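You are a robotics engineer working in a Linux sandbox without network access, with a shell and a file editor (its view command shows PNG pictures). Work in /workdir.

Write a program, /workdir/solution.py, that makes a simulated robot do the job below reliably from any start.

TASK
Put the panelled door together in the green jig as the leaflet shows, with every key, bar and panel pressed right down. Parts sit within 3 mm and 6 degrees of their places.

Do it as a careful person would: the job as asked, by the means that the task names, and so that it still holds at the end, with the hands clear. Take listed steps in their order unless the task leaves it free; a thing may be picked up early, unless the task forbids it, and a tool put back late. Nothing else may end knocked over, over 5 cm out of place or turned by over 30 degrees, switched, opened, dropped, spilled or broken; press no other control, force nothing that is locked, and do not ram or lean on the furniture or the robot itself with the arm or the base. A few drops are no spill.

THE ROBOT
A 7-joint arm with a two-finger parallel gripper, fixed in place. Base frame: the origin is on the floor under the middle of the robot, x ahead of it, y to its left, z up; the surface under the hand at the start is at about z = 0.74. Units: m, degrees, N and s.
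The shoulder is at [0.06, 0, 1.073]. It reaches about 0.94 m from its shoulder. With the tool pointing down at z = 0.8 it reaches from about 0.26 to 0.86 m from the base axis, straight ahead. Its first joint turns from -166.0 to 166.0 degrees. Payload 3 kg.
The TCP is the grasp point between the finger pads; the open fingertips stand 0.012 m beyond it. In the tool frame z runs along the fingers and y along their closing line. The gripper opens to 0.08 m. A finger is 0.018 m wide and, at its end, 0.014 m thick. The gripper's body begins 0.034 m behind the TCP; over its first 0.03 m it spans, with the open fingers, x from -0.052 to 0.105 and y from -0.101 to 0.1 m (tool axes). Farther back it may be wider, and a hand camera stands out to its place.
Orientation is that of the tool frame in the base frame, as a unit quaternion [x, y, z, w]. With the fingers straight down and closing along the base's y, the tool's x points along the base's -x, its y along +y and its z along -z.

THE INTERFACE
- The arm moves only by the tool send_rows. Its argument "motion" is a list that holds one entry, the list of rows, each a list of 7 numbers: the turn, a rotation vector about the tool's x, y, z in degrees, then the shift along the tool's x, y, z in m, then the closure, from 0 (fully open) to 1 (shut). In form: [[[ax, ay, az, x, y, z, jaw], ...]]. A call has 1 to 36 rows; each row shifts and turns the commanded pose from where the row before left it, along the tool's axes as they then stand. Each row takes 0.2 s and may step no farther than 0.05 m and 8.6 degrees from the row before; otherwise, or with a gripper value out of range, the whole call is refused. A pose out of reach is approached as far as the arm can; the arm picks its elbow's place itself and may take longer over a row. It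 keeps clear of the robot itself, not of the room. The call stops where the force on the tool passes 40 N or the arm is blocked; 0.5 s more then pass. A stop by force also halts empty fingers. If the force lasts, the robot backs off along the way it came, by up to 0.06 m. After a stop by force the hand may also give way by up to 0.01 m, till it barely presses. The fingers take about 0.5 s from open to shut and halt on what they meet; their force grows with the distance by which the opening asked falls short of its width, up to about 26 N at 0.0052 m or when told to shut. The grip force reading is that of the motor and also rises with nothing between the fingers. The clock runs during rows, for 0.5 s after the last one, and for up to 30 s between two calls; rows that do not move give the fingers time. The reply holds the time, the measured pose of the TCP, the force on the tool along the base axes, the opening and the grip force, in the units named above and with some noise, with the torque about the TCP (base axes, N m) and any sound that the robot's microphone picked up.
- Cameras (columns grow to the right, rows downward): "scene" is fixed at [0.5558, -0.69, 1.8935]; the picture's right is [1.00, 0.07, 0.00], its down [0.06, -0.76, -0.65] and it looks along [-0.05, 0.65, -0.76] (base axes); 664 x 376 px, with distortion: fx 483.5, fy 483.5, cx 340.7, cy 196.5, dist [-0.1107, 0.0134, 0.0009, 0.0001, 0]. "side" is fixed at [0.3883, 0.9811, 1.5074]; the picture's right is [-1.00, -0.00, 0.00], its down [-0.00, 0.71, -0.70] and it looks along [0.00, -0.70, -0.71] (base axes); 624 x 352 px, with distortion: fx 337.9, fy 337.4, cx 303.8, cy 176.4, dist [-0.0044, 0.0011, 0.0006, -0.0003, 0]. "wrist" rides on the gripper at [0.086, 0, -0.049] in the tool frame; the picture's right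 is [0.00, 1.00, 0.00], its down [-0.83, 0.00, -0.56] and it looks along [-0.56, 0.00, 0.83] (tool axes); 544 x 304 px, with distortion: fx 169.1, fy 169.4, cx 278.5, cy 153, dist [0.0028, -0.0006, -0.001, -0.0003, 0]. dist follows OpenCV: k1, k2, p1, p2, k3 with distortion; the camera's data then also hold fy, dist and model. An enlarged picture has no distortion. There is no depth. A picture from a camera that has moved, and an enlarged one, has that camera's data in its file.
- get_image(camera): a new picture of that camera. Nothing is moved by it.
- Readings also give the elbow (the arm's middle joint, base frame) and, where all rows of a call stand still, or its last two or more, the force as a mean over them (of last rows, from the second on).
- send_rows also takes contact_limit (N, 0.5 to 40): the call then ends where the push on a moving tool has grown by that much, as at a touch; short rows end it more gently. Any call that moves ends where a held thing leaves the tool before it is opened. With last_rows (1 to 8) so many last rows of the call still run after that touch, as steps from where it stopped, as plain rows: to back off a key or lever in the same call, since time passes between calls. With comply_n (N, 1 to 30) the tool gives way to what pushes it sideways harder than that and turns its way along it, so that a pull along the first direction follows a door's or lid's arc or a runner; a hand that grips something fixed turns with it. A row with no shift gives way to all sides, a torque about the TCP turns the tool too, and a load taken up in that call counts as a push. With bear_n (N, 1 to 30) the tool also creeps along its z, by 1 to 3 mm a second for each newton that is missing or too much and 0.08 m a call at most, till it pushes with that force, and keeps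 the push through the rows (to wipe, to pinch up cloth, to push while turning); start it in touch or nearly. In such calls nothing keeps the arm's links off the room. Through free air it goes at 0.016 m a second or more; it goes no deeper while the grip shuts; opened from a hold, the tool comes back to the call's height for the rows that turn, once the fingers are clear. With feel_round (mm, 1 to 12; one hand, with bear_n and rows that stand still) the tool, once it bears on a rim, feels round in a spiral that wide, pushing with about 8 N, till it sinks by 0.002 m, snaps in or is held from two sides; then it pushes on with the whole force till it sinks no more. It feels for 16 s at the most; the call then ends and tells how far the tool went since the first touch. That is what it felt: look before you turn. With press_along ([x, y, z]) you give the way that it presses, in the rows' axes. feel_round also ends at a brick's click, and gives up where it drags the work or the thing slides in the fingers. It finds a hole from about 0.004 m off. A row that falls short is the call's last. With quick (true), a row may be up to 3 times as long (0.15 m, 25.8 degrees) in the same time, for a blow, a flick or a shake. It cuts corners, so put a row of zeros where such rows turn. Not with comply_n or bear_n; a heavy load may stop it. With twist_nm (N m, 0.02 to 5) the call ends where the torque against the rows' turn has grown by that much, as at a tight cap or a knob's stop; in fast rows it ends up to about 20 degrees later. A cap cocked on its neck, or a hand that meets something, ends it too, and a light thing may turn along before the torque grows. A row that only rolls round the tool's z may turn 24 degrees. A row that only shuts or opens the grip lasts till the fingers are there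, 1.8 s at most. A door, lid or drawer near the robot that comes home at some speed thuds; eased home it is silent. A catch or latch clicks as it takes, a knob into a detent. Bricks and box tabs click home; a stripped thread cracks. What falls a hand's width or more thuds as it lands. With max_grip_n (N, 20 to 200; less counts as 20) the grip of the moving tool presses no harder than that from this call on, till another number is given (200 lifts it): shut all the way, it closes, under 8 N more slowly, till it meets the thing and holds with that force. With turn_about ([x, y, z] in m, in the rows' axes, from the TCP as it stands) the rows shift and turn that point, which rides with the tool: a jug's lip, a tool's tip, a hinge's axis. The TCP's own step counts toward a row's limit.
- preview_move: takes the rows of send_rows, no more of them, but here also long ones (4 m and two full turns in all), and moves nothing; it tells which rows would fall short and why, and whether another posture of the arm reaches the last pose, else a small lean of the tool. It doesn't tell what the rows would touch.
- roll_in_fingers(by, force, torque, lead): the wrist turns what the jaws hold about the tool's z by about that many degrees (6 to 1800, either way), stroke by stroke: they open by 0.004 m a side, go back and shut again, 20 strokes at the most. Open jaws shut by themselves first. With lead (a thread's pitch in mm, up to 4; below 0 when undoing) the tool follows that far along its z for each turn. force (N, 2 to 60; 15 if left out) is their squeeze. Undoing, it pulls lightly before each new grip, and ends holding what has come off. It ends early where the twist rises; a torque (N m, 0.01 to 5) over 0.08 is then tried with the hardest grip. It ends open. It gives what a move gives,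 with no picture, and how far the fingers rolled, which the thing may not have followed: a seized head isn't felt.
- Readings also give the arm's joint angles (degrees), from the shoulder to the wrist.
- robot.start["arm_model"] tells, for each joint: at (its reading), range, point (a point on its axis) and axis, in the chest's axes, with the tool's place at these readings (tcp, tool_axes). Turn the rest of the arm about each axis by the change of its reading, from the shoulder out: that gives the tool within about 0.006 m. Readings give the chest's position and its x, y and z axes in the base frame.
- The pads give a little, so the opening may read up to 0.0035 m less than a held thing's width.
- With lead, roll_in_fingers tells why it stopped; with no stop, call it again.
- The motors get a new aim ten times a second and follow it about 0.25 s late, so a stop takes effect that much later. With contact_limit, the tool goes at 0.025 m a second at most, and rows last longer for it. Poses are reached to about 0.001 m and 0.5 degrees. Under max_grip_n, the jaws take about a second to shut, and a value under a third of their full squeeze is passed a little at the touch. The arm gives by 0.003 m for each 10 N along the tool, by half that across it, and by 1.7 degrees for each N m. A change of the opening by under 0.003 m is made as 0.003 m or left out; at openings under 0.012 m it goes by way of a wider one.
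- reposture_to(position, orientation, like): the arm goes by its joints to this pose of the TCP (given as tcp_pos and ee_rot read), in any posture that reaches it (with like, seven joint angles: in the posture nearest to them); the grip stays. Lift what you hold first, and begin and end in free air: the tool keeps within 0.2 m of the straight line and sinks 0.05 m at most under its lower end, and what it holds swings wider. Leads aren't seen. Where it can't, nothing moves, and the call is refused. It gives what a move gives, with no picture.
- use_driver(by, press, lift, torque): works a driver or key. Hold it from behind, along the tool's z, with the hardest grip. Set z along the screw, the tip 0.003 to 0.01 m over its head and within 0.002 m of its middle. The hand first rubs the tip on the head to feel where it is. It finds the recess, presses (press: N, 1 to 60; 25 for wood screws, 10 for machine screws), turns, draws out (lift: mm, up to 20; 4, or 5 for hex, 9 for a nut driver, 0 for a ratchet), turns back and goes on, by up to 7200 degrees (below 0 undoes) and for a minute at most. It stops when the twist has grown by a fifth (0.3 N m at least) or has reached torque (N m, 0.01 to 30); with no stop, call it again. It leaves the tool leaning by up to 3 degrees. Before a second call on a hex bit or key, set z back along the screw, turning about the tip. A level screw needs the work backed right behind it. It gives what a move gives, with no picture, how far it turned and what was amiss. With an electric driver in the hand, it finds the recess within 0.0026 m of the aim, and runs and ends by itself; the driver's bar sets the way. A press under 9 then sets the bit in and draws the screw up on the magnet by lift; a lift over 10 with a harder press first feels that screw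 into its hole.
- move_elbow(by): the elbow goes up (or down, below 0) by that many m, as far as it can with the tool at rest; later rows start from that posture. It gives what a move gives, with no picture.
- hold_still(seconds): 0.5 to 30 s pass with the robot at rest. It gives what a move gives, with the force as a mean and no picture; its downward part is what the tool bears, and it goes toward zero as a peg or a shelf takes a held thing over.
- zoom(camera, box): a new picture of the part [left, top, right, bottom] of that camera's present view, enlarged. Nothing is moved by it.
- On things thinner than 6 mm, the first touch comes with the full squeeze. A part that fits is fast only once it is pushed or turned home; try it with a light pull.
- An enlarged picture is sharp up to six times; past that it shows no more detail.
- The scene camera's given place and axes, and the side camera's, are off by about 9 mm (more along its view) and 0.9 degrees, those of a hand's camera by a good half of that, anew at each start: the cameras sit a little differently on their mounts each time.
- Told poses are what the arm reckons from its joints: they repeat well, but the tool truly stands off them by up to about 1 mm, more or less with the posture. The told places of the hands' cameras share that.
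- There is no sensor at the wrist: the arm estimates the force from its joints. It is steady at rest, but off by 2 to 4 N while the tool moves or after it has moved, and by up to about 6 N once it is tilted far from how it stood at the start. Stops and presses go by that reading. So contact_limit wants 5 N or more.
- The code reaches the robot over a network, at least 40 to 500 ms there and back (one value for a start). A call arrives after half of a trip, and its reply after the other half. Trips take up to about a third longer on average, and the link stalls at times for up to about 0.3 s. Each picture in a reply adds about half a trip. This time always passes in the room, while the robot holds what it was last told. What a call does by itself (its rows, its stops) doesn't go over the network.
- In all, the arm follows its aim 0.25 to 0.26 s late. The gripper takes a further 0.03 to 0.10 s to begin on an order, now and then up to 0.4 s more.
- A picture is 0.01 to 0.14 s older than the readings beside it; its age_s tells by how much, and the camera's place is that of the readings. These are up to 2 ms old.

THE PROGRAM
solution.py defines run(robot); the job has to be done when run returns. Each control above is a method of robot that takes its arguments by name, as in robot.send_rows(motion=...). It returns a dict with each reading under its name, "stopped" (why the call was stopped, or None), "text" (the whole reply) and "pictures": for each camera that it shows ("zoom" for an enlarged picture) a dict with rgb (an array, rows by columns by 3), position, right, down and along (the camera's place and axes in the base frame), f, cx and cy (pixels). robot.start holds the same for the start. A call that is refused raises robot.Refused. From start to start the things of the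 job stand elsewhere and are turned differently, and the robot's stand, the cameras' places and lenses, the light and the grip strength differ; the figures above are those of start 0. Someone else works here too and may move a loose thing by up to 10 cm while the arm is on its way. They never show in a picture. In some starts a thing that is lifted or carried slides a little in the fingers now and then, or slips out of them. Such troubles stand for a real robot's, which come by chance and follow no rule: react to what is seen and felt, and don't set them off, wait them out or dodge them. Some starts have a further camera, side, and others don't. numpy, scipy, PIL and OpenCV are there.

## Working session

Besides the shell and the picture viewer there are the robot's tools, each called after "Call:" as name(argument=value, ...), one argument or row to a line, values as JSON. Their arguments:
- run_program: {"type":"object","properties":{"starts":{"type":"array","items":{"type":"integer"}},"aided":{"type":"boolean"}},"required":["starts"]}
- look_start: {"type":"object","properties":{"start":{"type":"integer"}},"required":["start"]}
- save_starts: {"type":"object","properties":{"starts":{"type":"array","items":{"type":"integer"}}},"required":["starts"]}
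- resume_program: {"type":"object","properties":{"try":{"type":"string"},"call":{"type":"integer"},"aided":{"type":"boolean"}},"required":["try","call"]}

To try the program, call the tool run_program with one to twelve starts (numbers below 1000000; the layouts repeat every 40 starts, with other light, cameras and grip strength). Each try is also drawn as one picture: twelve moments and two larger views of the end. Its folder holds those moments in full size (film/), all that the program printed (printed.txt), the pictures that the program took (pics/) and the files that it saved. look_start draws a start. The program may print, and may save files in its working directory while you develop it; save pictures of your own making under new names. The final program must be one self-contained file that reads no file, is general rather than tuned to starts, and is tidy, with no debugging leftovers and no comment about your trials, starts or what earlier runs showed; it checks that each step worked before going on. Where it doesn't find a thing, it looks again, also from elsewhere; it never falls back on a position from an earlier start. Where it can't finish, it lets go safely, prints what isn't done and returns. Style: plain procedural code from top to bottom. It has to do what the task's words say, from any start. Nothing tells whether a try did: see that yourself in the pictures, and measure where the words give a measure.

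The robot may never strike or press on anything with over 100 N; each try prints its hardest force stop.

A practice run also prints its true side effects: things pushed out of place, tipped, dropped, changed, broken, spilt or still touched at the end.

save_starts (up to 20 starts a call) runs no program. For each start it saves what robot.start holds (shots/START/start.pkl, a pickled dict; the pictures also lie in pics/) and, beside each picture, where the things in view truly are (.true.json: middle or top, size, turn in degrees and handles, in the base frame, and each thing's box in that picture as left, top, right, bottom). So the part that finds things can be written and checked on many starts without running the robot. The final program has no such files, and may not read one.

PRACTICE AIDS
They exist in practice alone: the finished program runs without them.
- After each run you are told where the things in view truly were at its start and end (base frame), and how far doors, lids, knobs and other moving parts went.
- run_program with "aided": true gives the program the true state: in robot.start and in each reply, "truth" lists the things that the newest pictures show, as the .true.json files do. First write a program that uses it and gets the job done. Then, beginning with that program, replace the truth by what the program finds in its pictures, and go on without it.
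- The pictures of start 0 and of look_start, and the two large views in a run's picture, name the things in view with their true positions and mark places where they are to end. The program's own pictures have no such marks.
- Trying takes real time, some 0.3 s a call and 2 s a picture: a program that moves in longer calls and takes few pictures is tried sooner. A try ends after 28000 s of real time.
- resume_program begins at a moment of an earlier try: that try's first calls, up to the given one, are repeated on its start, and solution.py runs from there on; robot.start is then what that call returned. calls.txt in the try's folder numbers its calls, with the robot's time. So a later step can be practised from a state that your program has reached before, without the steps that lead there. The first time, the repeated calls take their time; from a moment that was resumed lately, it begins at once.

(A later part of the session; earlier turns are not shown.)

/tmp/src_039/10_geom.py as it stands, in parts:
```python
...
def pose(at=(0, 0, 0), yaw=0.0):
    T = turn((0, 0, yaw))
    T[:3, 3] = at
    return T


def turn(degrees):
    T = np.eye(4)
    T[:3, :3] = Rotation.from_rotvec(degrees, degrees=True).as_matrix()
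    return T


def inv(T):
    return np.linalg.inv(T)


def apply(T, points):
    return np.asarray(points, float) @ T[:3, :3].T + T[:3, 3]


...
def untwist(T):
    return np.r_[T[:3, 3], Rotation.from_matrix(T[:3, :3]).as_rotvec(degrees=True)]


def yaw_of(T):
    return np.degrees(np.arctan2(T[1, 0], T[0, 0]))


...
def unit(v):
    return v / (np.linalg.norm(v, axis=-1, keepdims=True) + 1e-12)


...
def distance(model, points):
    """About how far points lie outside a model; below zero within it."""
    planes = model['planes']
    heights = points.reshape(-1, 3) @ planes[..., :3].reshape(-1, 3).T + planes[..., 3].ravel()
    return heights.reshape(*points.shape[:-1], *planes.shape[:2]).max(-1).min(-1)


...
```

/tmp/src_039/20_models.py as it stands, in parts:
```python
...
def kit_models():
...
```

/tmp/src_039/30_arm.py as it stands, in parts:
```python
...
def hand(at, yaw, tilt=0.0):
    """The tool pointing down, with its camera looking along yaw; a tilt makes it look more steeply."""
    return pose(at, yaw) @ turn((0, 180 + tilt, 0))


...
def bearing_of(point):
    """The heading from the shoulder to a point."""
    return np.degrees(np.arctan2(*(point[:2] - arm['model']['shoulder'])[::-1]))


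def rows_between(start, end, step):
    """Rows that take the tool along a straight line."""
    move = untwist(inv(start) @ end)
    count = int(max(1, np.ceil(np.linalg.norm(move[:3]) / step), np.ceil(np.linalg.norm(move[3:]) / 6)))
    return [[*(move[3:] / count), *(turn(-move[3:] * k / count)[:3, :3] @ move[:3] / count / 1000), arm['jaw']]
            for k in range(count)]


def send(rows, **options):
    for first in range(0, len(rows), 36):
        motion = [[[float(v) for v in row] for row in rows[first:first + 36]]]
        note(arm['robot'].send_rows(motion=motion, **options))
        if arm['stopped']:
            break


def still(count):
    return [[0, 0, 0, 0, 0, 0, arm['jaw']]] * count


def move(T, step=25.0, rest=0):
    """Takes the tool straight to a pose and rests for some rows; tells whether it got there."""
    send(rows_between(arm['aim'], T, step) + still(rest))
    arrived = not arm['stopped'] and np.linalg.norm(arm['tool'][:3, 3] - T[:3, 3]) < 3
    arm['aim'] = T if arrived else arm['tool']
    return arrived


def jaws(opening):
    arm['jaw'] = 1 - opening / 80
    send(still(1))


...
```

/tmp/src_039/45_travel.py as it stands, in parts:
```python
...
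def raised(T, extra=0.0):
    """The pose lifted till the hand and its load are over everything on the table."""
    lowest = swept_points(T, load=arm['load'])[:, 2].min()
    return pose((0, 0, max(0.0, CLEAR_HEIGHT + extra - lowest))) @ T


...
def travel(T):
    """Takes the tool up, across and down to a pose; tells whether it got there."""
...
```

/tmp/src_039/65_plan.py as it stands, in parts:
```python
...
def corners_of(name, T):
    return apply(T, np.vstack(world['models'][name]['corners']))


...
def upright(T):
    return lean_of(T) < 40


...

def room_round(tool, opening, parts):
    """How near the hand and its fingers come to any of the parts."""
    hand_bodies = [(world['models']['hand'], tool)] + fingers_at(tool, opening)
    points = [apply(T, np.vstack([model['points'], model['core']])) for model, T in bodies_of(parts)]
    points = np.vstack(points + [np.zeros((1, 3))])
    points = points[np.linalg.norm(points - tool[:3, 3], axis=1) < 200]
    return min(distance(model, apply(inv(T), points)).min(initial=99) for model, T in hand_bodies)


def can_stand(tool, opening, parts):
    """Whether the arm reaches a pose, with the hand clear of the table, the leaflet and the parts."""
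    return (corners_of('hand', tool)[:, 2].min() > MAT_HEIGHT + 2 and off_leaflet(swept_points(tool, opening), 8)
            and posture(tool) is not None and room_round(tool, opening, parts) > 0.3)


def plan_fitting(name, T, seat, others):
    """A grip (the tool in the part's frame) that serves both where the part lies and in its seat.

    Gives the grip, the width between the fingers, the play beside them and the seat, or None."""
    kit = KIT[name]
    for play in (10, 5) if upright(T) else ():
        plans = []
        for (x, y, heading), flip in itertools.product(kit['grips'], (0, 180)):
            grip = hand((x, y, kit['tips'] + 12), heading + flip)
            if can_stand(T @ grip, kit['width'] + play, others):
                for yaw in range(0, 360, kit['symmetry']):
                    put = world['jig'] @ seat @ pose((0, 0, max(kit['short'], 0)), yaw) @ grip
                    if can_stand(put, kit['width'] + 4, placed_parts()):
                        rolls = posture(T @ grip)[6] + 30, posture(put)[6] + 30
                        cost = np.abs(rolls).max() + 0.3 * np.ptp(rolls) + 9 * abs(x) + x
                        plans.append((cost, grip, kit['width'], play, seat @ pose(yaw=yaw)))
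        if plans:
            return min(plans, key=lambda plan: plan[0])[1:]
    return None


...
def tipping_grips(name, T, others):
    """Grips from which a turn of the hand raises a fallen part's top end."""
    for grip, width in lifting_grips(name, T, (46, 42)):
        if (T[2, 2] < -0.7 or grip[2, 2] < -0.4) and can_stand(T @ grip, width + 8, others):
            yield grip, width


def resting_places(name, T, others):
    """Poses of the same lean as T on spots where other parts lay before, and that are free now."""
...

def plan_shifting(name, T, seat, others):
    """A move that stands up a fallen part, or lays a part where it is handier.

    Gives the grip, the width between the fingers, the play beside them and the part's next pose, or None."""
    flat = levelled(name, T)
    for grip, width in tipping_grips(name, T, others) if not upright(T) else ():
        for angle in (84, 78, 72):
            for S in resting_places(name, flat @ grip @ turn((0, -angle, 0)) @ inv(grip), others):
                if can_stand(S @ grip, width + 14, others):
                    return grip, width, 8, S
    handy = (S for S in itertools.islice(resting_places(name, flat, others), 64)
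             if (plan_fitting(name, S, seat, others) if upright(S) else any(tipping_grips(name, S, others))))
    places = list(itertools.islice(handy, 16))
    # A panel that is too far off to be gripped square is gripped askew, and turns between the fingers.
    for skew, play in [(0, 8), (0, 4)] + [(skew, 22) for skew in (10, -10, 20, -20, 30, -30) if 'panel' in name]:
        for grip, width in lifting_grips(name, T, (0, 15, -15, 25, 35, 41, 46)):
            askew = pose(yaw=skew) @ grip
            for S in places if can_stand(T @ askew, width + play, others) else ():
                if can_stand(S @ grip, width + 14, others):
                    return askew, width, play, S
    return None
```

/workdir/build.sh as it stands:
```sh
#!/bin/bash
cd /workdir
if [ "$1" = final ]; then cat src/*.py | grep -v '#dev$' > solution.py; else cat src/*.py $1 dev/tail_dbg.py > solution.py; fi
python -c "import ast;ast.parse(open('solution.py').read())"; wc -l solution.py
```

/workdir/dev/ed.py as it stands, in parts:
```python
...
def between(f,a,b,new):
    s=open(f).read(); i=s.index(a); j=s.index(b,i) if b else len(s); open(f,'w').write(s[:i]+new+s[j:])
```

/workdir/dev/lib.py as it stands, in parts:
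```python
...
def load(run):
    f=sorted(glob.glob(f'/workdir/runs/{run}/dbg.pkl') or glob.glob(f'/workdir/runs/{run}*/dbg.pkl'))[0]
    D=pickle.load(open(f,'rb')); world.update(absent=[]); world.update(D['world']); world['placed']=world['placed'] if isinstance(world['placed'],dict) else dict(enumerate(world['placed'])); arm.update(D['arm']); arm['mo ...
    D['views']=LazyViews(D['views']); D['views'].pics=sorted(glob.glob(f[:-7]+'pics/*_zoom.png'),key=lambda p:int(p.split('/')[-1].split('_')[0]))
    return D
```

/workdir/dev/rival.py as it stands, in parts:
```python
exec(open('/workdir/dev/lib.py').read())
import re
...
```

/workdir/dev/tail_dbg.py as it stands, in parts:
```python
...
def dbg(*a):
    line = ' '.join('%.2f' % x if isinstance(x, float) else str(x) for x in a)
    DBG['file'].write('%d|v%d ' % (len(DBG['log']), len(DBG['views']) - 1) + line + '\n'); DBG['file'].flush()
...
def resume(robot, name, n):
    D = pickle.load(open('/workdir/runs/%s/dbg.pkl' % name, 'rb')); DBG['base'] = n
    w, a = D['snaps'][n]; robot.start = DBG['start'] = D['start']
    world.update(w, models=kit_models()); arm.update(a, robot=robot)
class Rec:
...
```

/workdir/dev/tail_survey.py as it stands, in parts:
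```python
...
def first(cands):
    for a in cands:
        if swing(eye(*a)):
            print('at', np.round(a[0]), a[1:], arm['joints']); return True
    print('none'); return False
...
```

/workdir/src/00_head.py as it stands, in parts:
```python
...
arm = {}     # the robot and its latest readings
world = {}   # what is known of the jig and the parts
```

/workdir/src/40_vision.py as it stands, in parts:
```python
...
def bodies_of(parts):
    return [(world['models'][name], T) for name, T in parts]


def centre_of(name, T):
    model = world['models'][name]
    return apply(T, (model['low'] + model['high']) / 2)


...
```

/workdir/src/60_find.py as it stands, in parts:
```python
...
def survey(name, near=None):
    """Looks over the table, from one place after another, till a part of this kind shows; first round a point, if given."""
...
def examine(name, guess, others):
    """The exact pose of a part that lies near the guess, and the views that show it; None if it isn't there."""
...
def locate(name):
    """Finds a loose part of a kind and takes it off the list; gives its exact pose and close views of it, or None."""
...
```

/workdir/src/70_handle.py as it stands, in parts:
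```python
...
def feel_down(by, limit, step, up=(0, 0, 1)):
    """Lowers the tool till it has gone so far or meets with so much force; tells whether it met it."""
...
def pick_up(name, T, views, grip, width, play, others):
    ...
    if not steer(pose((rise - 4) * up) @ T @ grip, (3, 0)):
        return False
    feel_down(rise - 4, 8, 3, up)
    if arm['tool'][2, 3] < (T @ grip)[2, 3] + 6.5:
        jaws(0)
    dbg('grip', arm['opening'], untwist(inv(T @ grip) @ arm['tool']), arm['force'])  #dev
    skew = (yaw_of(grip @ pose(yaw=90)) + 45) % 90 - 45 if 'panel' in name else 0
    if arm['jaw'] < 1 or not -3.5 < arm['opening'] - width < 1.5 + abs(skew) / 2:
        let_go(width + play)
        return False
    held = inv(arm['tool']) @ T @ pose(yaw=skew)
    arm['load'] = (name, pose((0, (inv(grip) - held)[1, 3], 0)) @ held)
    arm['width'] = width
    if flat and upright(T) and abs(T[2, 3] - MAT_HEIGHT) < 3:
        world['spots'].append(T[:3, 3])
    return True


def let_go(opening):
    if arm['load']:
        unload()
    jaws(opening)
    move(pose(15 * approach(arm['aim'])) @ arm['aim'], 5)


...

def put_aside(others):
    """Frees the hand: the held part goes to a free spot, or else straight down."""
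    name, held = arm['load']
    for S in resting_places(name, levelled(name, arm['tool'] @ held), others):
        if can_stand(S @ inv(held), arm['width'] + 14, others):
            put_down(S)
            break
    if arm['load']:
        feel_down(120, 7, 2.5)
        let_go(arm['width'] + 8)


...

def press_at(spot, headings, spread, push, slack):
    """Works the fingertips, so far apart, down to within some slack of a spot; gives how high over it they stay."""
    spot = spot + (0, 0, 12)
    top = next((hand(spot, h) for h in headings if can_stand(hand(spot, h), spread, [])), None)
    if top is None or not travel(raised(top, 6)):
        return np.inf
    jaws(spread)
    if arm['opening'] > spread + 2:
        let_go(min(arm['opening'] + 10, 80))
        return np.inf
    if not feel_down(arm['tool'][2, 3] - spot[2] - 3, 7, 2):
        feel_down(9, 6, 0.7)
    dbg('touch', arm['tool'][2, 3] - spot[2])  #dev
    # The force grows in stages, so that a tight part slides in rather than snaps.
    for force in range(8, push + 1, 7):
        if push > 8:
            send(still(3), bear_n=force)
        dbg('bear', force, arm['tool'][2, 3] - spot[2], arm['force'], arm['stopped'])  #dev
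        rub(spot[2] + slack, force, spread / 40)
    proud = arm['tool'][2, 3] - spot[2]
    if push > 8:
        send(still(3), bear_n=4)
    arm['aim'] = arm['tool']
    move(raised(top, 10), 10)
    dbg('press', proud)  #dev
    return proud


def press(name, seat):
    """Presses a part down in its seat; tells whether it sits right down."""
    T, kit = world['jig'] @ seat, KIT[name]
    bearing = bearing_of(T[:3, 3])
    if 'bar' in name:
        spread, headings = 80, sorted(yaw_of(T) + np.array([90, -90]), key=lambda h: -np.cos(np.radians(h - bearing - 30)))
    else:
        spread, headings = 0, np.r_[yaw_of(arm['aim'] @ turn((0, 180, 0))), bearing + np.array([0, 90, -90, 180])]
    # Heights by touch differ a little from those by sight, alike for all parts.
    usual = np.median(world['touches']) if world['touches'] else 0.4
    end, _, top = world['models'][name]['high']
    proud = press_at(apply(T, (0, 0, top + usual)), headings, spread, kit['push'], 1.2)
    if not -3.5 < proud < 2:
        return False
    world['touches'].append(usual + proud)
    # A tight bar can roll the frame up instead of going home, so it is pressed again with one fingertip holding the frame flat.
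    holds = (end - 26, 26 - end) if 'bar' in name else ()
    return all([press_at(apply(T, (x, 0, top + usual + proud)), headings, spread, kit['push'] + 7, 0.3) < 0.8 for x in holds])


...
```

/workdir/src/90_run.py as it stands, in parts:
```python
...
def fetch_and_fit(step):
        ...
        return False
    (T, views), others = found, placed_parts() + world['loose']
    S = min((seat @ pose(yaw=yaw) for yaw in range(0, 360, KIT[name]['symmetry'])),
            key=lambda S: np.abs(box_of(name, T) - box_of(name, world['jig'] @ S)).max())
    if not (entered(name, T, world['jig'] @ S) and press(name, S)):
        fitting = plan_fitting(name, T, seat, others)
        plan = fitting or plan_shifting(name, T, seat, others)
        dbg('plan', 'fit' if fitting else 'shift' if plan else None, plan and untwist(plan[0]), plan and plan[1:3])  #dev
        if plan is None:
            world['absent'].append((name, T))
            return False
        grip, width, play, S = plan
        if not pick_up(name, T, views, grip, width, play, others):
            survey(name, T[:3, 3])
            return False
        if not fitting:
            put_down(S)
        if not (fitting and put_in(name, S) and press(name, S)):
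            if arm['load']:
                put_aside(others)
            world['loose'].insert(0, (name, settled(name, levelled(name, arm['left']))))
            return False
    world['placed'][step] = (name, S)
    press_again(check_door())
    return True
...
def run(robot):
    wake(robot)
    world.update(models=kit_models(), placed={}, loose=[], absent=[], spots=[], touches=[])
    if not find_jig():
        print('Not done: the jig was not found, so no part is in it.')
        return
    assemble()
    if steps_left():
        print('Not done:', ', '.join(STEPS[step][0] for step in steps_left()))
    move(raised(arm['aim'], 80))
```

View /tmp/a.png

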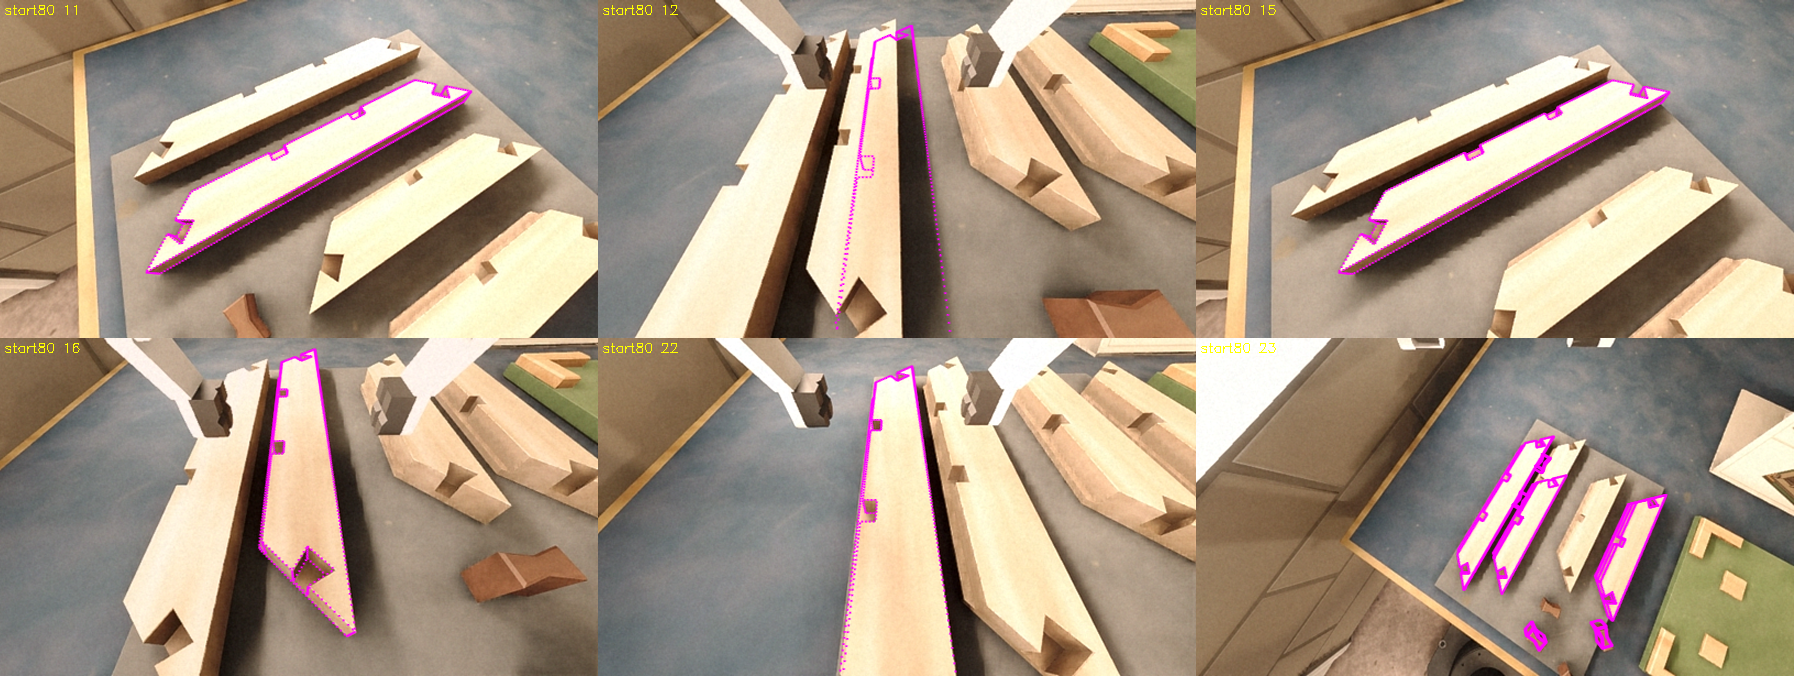

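```bash
cd /workdir; export OMP_NUM_THREADS=1; python - <<'E'
import sys; sys.path.insert(0,'/workdir/dev'); from ed import *
f='src/70_handle.py'
between(f,'def press_at(','    # The force grows in stages','''def press_at(spot, headings, spread, push, slack):
    """Works the fingertips, so far apart, down to within some slack of a spot; gives how high over it they stay."""
    top = touch(spot, headings, spread)
    if top is None:
        return np.inf
    spot = top[:3, 3]
''')
sub(f,'''def put_aside(others):''','''def touch(spot, headings, spread):
    """Feels down with the fingertips, so far apart, towards a spot; gives the tool's pose at that spot, or None."""
    top = next((hand(spot + (0, 0, 12), h) for h in headings if can_stand(hand(spot + (0, 0, 12), h), spread, [])), None)
    if top is None or not travel(raised(top, 6)):
        return None
    jaws(spread)
    if arm['opening'] > spread + 2:
        let_go(min(arm['opening'] + 10, 80))
        return None
    if not feel_down(arm['tool'][2, 3] - top[2, 3] - 3, 7, 2):
        feel_down(9, 6, 0.7)
    dbg('touch', arm['tool'][2, 3] - top[2, 3])  #dev
    return top


def slide(name, T, way):
    """Slides a part along the table with the fingertips on its top."""
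    spot = np.r_[centre_of(name, T)[:2], corners_of(name, T)[:, 2].max()]
    top = touch(spot, across(T), 80 * (world['models'][name]['high'][0] > 60))
    if top is not None:
        send(still(2) + rows_between(arm['aim'], pose(way) @ arm['aim'], 3), bear_n=6)
        dbg('slid', way, arm['tool'][:3, 3] - top[:3, 3], arm['force'], arm['stopped'])  #dev
        arm['aim'] = arm['tool']
        move(raised(arm['aim'], 6), 10)


def put_aside(others):''')
sub(f,'''    bearing = bearing_of(T[:3, 3])
    if 'bar' in name:
        spread, headings = 80, sorted(yaw_of(T) + np.array([90, -90]), key=lambda h: -np.cos(np.radians(h - bearing - 30)))
    else:
        spread, headings = 0, np.r_[yaw_of(arm['aim'] @ turn((0, 180, 0))), bearing + np.array([0, 90, -90, 180])]
''','''    if 'bar' in name:
        spread, headings = 80, across(T)
    else:
        spread, headings = 0, np.r_[yaw_of(arm['aim'] @ turn((0, 180, 0))), bearing_of(T[:3, 3]) + np.array([0, 90, -90, 180])]
''')
f='src/65_plan.py'
sub(f,'''def room_round(''','''def across(T):
    """The two headings of the hand at which the fingers close along a part's length, the handier one first."""
    return sorted(yaw_of(T) + np.array([90, -90]), key=lambda h: -np.cos(np.radians(h - bearing_of(T[:3, 3]) - 30)))


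def room_round(''')
E
cat > /tmp/tail_x.py <<'E'


def run(robot):
    resume(robot, '042_start80', 28)
    T, views = locate('stile')
    for way in ((0, -12, 0), (25, 0, 0)):
        slide('stile', T, T[:3, :3] @ way)
        T2, views = examine('stile', T @ pose(way), [])
        print(way, untwist(inv(T) @ T2)); T = T2
    survey('cross bar')
    for name, way in (('cross bar', (20, 0, 0)), ('cross bar', (0, 8, 0)), ('middle bar', (0, 10, 0)), ('oak panel', (8, 0, 0)), ('key', (10, 0, 0)), ('key', (0, 10, 0))):
        T, views = locate(name)
        slide(name, T, T[:3, :3] @ way)
        T2, views = examine(name, T @ pose(way), [])
        print(name, way, untwist(inv(T) @ T2))
E
./build.sh /tmp/tail_x.py
```

```text
1592 solution.py
```

Call:
resume_program(
  try="042_start80",
  call=28,
)

```text
start 80: the program ran to its end; ended at 244 s after 116 calls; force stops 0; side effects: none; picture: runs/043_start80/film.png
truly, at the start (base frame, m): long mitred stile middle [0.199, 0.567, 0.757], turned 45.0 degrees; short mitred rail middle [0.325, 0.5, 0.757], turned 45.0 degrees; short cross bar middle [0.704, 0.065, 0.754], turned 45.0 degrees; long mitred stile middle [0.247, 0.519, 0.757], turned 45.0 degrees; short mitred rail middle [0.372, 0.451, 0.757], turned 45.0 degrees; short cross bar middle [0.732, 0.036, 0.754], turned 45.0 degrees; long middle bar middle [0.688, 0.11, 0.757], turned 45.0 degrees; walnut panel middle [0.737, -0.111, 0.758], turned -45.0 degrees; walnut panel middle [0.844, -0.006, 0.758], turned -45.0 degrees; oak panel middle [0.79, -0.058, 0.758], turned -45.0 degrees; oak panel middle [0.857, 0.112, 0.758], turned -45.0 degrees; walnut panel middle [0.921, 0.057, 0.758], turned -116.0 degrees; walnut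 panel middle [0.679, -0.067, 0.758], turned -45.0 degrees; butterfly key middle [0.199, 0.368, 0.76], turned -55.0 degrees; butterfly key middle [0.23, 0.312, 0.76], turned -70.0 degrees; butterfly key middle [0.231, 0.399, 0.76], turned -39.0 degrees
truly, at the end (base frame, m): long mitred stile middle [0.199, 0.567, 0.757], turned 45.0 degrees; short mitred rail middle [0.325, 0.5, 0.757], turned 45.0 degrees; short cross bar middle [0.718, 0.077, 0.754], turned 45.0 degrees; long mitred stile middle [0.276, 0.556, 0.757], turned 44.0 degrees; short mitred rail middle [0.372, 0.451, 0.757], turned 45.0 degrees; short cross bar middle [0.729, 0.04, 0.754], turned 45.0 degrees; long middle bar middle [0.682, 0.116, 0.757], turned 45.0 degrees; walnut panel middle [0.737, -0.111, 0.758], turned -45.0 degrees; walnut panel middle [0.844, -0.006, 0.758], turned -45.0 degrees; oak panel middle [0.797, -0.053, 0.758], turned -45.0 degrees; oak panel middle [0.857, 0.112, 0.758], turned -45.0 degrees; walnut panel middle [0.921, 0.057, 0.758], turned -116.0 degrees; walnut panel middle [0.679, -0.067, 0.758], turned -45.0 degrees; butterfly key middle [0.192, 0.363, 0.76], turned -56.0 degrees; butterfly key middle [0.23, 0.312, 0.76], turned -70.0 degrees; butterfly key middle [0.224, 0.406, 0.76], turned -39.0 degrees
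(0, -12, 0) [ -0.14 -10.71  -0.35   0.13   0.    -0.97]
(25, 0, 0) [21.87  0.8   0.18  0.03 -0.27  0.1 ]
cross bar (20, 0, 0) [19.29 -0.74 -1.76  0.51 -0.5   0.12]
cross bar (0, 8, 0) [ 0.31  5.35 -0.38  0.83  0.23  0.02]
middle bar (0, 10, 0) [ 0.07  8.33  0.52  0.48 -0.23  0.02]
oak panel (8, 0, 0) [ 8.4  -0.94 -0.39 -0.28 -0.17 -0.05]
key (10, 0, 0) [ 9.55 -1.71  0.33  0.17 -0.04 -0.52]
key (0, 10, 0) [ 0.66  8.48  0.42 -0.12 -0.24 -0.28]
real 168 s; cpu 14 s; MB 287 calls 116 placed 0
```

```bash
cd /workdir; export OMP_NUM_THREADS=1; python - <<'E'
import sys; sys.path.insert(0,'/workdir/dev'); from ed import *
f='src/65_plan.py'
sub(f,"can_stand(T @ grip, kit['width'] + play, others)","can_stand(T @ grip, kit['width'] + play + world['wary'], others)")
sub(f,"can_stand(T @ grip, width + 8, others)","can_stand(T @ grip, width + 8 + world['wary'], others)")
sub(f,"can_stand(T @ askew, width + play, others)","can_stand(T @ askew, width + play + world['wary'], others)")
sub(f,'''def plan_shifting(''','''def handy(name, T, seat, others):
    """Whether a part that lies so can be fitted, or else stood up."""
    return bool(plan_fitting(name, T, seat, others)) if upright(T) else any(tipping_grips(name, T, others))


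def plan_shifting(''')
sub(f,'''    handy = (S for S in itertools.islice(resting_places(name, flat, others), 64)
             if (plan_fitting(name, S, seat, others) if upright(S) else any(tipping_grips(name, S, others))))
    places = list(itertools.islice(handy, 16))
''','''    places = (S for S in itertools.islice(resting_places(name, flat, others), 64) if handy(name, S, seat, others))
    places = list(itertools.islice(places, 16))
''')
open(f,'a').write('''

def plan_sliding(name, T, seat, others):
    """A short way along the table that takes a hemmed-in part to where it can be gripped, or None."""
    points = apply(T, world['models'][name]['points'])

    def gap(way):
        return min(distance(model, apply(inv(S), points + way)).min() for model, S in bodies_of(others))

    for length in (14, 28, 45, 70):
        ways = [apply(pose(yaw=yaw_of(T) + angle), (length, 0, 0)) for angle in range(0, 360, 30)]
        for way in sorted(ways, key=gap, reverse=True):
            if (min(gap(share * way) for share in np.linspace(0.1, 1, 6)) > min(gap(0) - 0.5, 3)
                    and handy(name, pose(way - 6 * unit(way)) @ T, seat, others)):
                return way
    return None
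''')
f='src/70_handle.py'
sub(f,'''    """Slides a part along the table with the fingertips on its top."""''','''    """Slides a part along the table with the fingertips on its top; tells whether they got to it."""''')
sub(f,'''        move(raised(arm['aim'], 6), 10)


def put_aside''','''        move(raised(arm['aim'], 6), 10)
    return top is not None


def put_aside''')
sub(f,'''        let_go(width + play)
        return False
    held =''','''        let_go(width + play)
        world['wary'] += 6
        return False
    world['wary'] = 0
    held =''')
f='src/90_run.py'
sub(f,'''        if plan is None:
            world['absent'].append((name, T))
            return False
''','''        if plan is None:
            way = plan_sliding(name, T, seat, others)
            if way is not None and slide(name, T, way):
                world['loose'].insert(0, (name, pose(way) @ T))
            else:
                world['absent'].append((name, T))
            world['wary'] = 0
            return False
''')
sub(f,"spots=[], touches=[])","spots=[], touches=[], wary=0)")
sub('dev/tail_dbg.py',"world.update(w, models=kit_models());","world.update({'wary': 0, **w}, models=kit_models());")
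sub('dev/lib.py',"world.update(absent=[]);","world.update(absent=[],wary=0);")
E
grep -n "^def distance" -A12 src/10_geom.py; ./resume.sh 042_start80 28 "[fetch_and_fit(steps_left()[0]) for _ in range(5)]"
```

```text
108:def distance(model, points):
109-    """About how far points lie outside a model; below zero within it."""
110-    planes = model['planes']
111-    heights = points.reshape(-1, 3) @ planes[..., :3].reshape(-1, 3).T + planes[..., 3].ravel()
112-    return heights.reshape(*points.shape[:-1], *planes.shape[:2]).max(-1).min(-1)
113-
114-
115-def inside(model, points, margin=0.0):
116-    return distance(model, points) < margin
117-
118-
119-def solid(pieces, spacing=2.0):
120-    """A model: planes and corners of its pieces, and points with directions along its true edges."""
1610 solution.py
```

Call:
resume_program(
  try="042_start80",
  call=28,
)

```text
start 80: the program ran to its end; ended at 250 s after 140 calls; force stops 0; side effects: none; picture: runs/044_start80/film.png
truly, at the start (base frame, m): long mitred stile middle [0.199, 0.567, 0.757], turned 45.0 degrees; short mitred rail middle [0.325, 0.5, 0.757], turned 45.0 degrees; short cross bar middle [0.704, 0.065, 0.754], turned 45.0 degrees; long mitred stile middle [0.247, 0.519, 0.757], turned 45.0 degrees; short mitred rail middle [0.372, 0.451, 0.757], turned 45.0 degrees; short cross bar middle [0.732, 0.036, 0.754], turned 45.0 degrees; long middle bar middle [0.688, 0.11, 0.757], turned 45.0 degrees; walnut panel middle [0.737, -0.111, 0.758], turned -45.0 degrees; walnut panel middle [0.844, -0.006, 0.758], turned -45.0 degrees; oak panel middle [0.79, -0.058, 0.758], turned -45.0 degrees; oak panel middle [0.857, 0.112, 0.758], turned -45.0 degrees; walnut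 panel middle [0.921, 0.057, 0.758], turned -116.0 degrees; walnut panel middle [0.679, -0.067, 0.758], turned -45.0 degrees; butterfly key middle [0.199, 0.368, 0.76], turned -55.0 degrees; butterfly key middle [0.23, 0.312, 0.76], turned -70.0 degrees; butterfly key middle [0.231, 0.399, 0.76], turned -39.0 degrees
truly, at the end (base frame, m): long mitred stile middle [0.475, 0.206, 0.763], turned -45.0 degrees; short mitred rail middle [0.62, 0.18, 0.763], turned 45.0 degrees; short cross bar middle [0.704, 0.065, 0.754], turned 45.0 degrees; long mitred stile middle [0.594, 0.325, 0.763], turned 135.0 degrees; short mitred rail middle [0.372, 0.451, 0.757], turned 45.0 degrees; short cross bar middle [0.732, 0.036, 0.754], turned 45.0 degrees; long middle bar middle [0.688, 0.11, 0.757], turned 45.0 degrees; walnut panel middle [0.737, -0.111, 0.758], turned -45.0 degrees; walnut panel middle [0.844, -0.006, 0.758], turned -45.0 degrees; oak panel middle [0.79, -0.058, 0.758], turned -45.0 degrees; oak panel middle [0.857, 0.112, 0.758], turned -45.0 degrees; walnut panel middle [0.921, 0.057, 0.758], turned -116.0 degrees; walnut panel middle [0.679, -0.067, 0.758], turned -45.0 degrees; butterfly key middle [0.199, 0.368, 0.76], turned -55.0 degrees; butterfly key middle [0.23, 0.312, 0.76], turned -70.0 degrees; butterfly key middle [0.231, 0.399, 0.76], turned -39.0 degrees
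real 148 s; cpu 10 s; MB 205 calls 140 placed 3
```

```bash
cd /workdir; grep -v "steer\|rated rail\|rated key\|bear\|load\|off" runs/044_start80/dbg.txt | cut -c1-150 | head -50
```

```text
0|v-1 -- call 28
4|v1 examine stile [253.16 548.02 748.29] 0.38 0.94 moved 1.21
4|v1 plan fit [-60.  -2.  19.   0. 180.   0.] (36, 5)
7|v2 last look [253.08 547.83 748.32] 0.11 0.94
10|v2 feel 15 short 10.88 [ 0.3 -2.2  4.1] stopped in row 4: the force on the tool 
10|v2 grip 41.00 [  0.03   0.37 -10.88  -0.32  -0.13  -0.31] [ 0.3 -2.2  4.1]
15|v3 rated stile 0.95/1.06 0.89/0.93 0.41/0.69 0.50/0.56 0.33/0.34 0.21/0.32
15|v3 -- call 43
19|v5 examine stile [253.21 548.05 748.24] 0.41 0.89 moved 0.42
19|v5 plan None None None
22|v5 feel 28.01 short -1.09 [ 1.1  0.3 -0.2] None
23|v5 feel 9 short 5.51 [ 0.6 -0.1  0.7] stopped in row 9: the force on the tool 
23|v5 touch -0.09
24|v5 slid [ 9.83 -9.97  0.  ] [ 8.34 -7.72 -0.29] [-2.7  1.7  6.6] None
25|v5 -- call 53
29|v7 examine stile [261.46 539.77 748.88] 0.33 0.85 moved 2.42
29|v7 plan fit [-60.  -2.  19.   0. 180.   0.] (36, 10)
32|v8 last look [261.07 539.29 748.88] 0.11 0.76
35|v8 feel 15 short -0.38 [ 0.1 -0.4  0.5] None
36|v8 grip 35.60 [ 0.29  0.47  0.38 -0.15  0.06 -0.1 ] [ 0.8 -0.5  0.4]
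41|v10 door [-0.24 -0.55  0.29  0.02  0.   -0.01]
47|v10 feel 12.61 short 0.92 [ 0.2 -0.6  2.7] None
47|v10 first -0.19
47|v10 left -0.19 [ 0.72 -0.35  0.19 -0.06 -0.11 -0.  ]
54|v11 feel 22.64 short 0.14 [ 1.  -1.2  0.2] None
55|v11 feel 9 short 5.94 [ 1.  -0.9 -0.6] stopped in row 10: the force on the tool
55|v11 touch -0.06
60|v11 press -0.16
62|v12 jig 0.88 [0.18 0.07 0.04]
62|v12 parts [0.86] []
62|v12 -- call 90
66|v14 examine stile [199.62 565.96 749.88] 0.61 0.69 moved 3.09
66|v14 plan fit [  0.  -2.  19.   0. 180.   0.] (36, 10)
69|v15 last look [199.54 566.27 749.32] 0.61 0.58
72|v15 feel 15 short -0.13 [1.3 0.3 0.8] None
73|v15 grip 35.60 [0.38 0.18 0.04 0.06 0.12 0.07] [1.1 0.  0.7]
78|v17 door [-0.85  0.08  0.31  0.02 -0.01 -0.01]
84|v17 feel 12.16 short 0.32 [ 0.8 -0.2  2.1] None
84|v17 first -0.34
84|v17 left -0.34 [-0.34 -0.11  0.34  0.22 -0.05 -0.16]
91|v18 feel 22.26 short -0.24 [1.4 1.  0.6] None
92|v18 feel 9 short 5.56 [ 1.8  1.1 -0.2] stopped in row 8: the force on the tool 
92|v18 touch 0.06
97|v18 press -0.24
99|v19 jig 0.86 [ 0.24  0.22 -0.11]
99|v19 parts [0.88 0.93] []
99|v19 -- call 127
103|v21 examine rail [324.75 499.66 746.99] 0.80 0.88 moved 1.53
103|v21 plan fit [-15.  -2.  19.   0. 180.   0.] (36, 10)
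106|v22 last look [324.84 499.57 747.32] 0.70 0.81
```

```bash
cd /workdir; ./build.sh
```

```text
1605 solution.py
```

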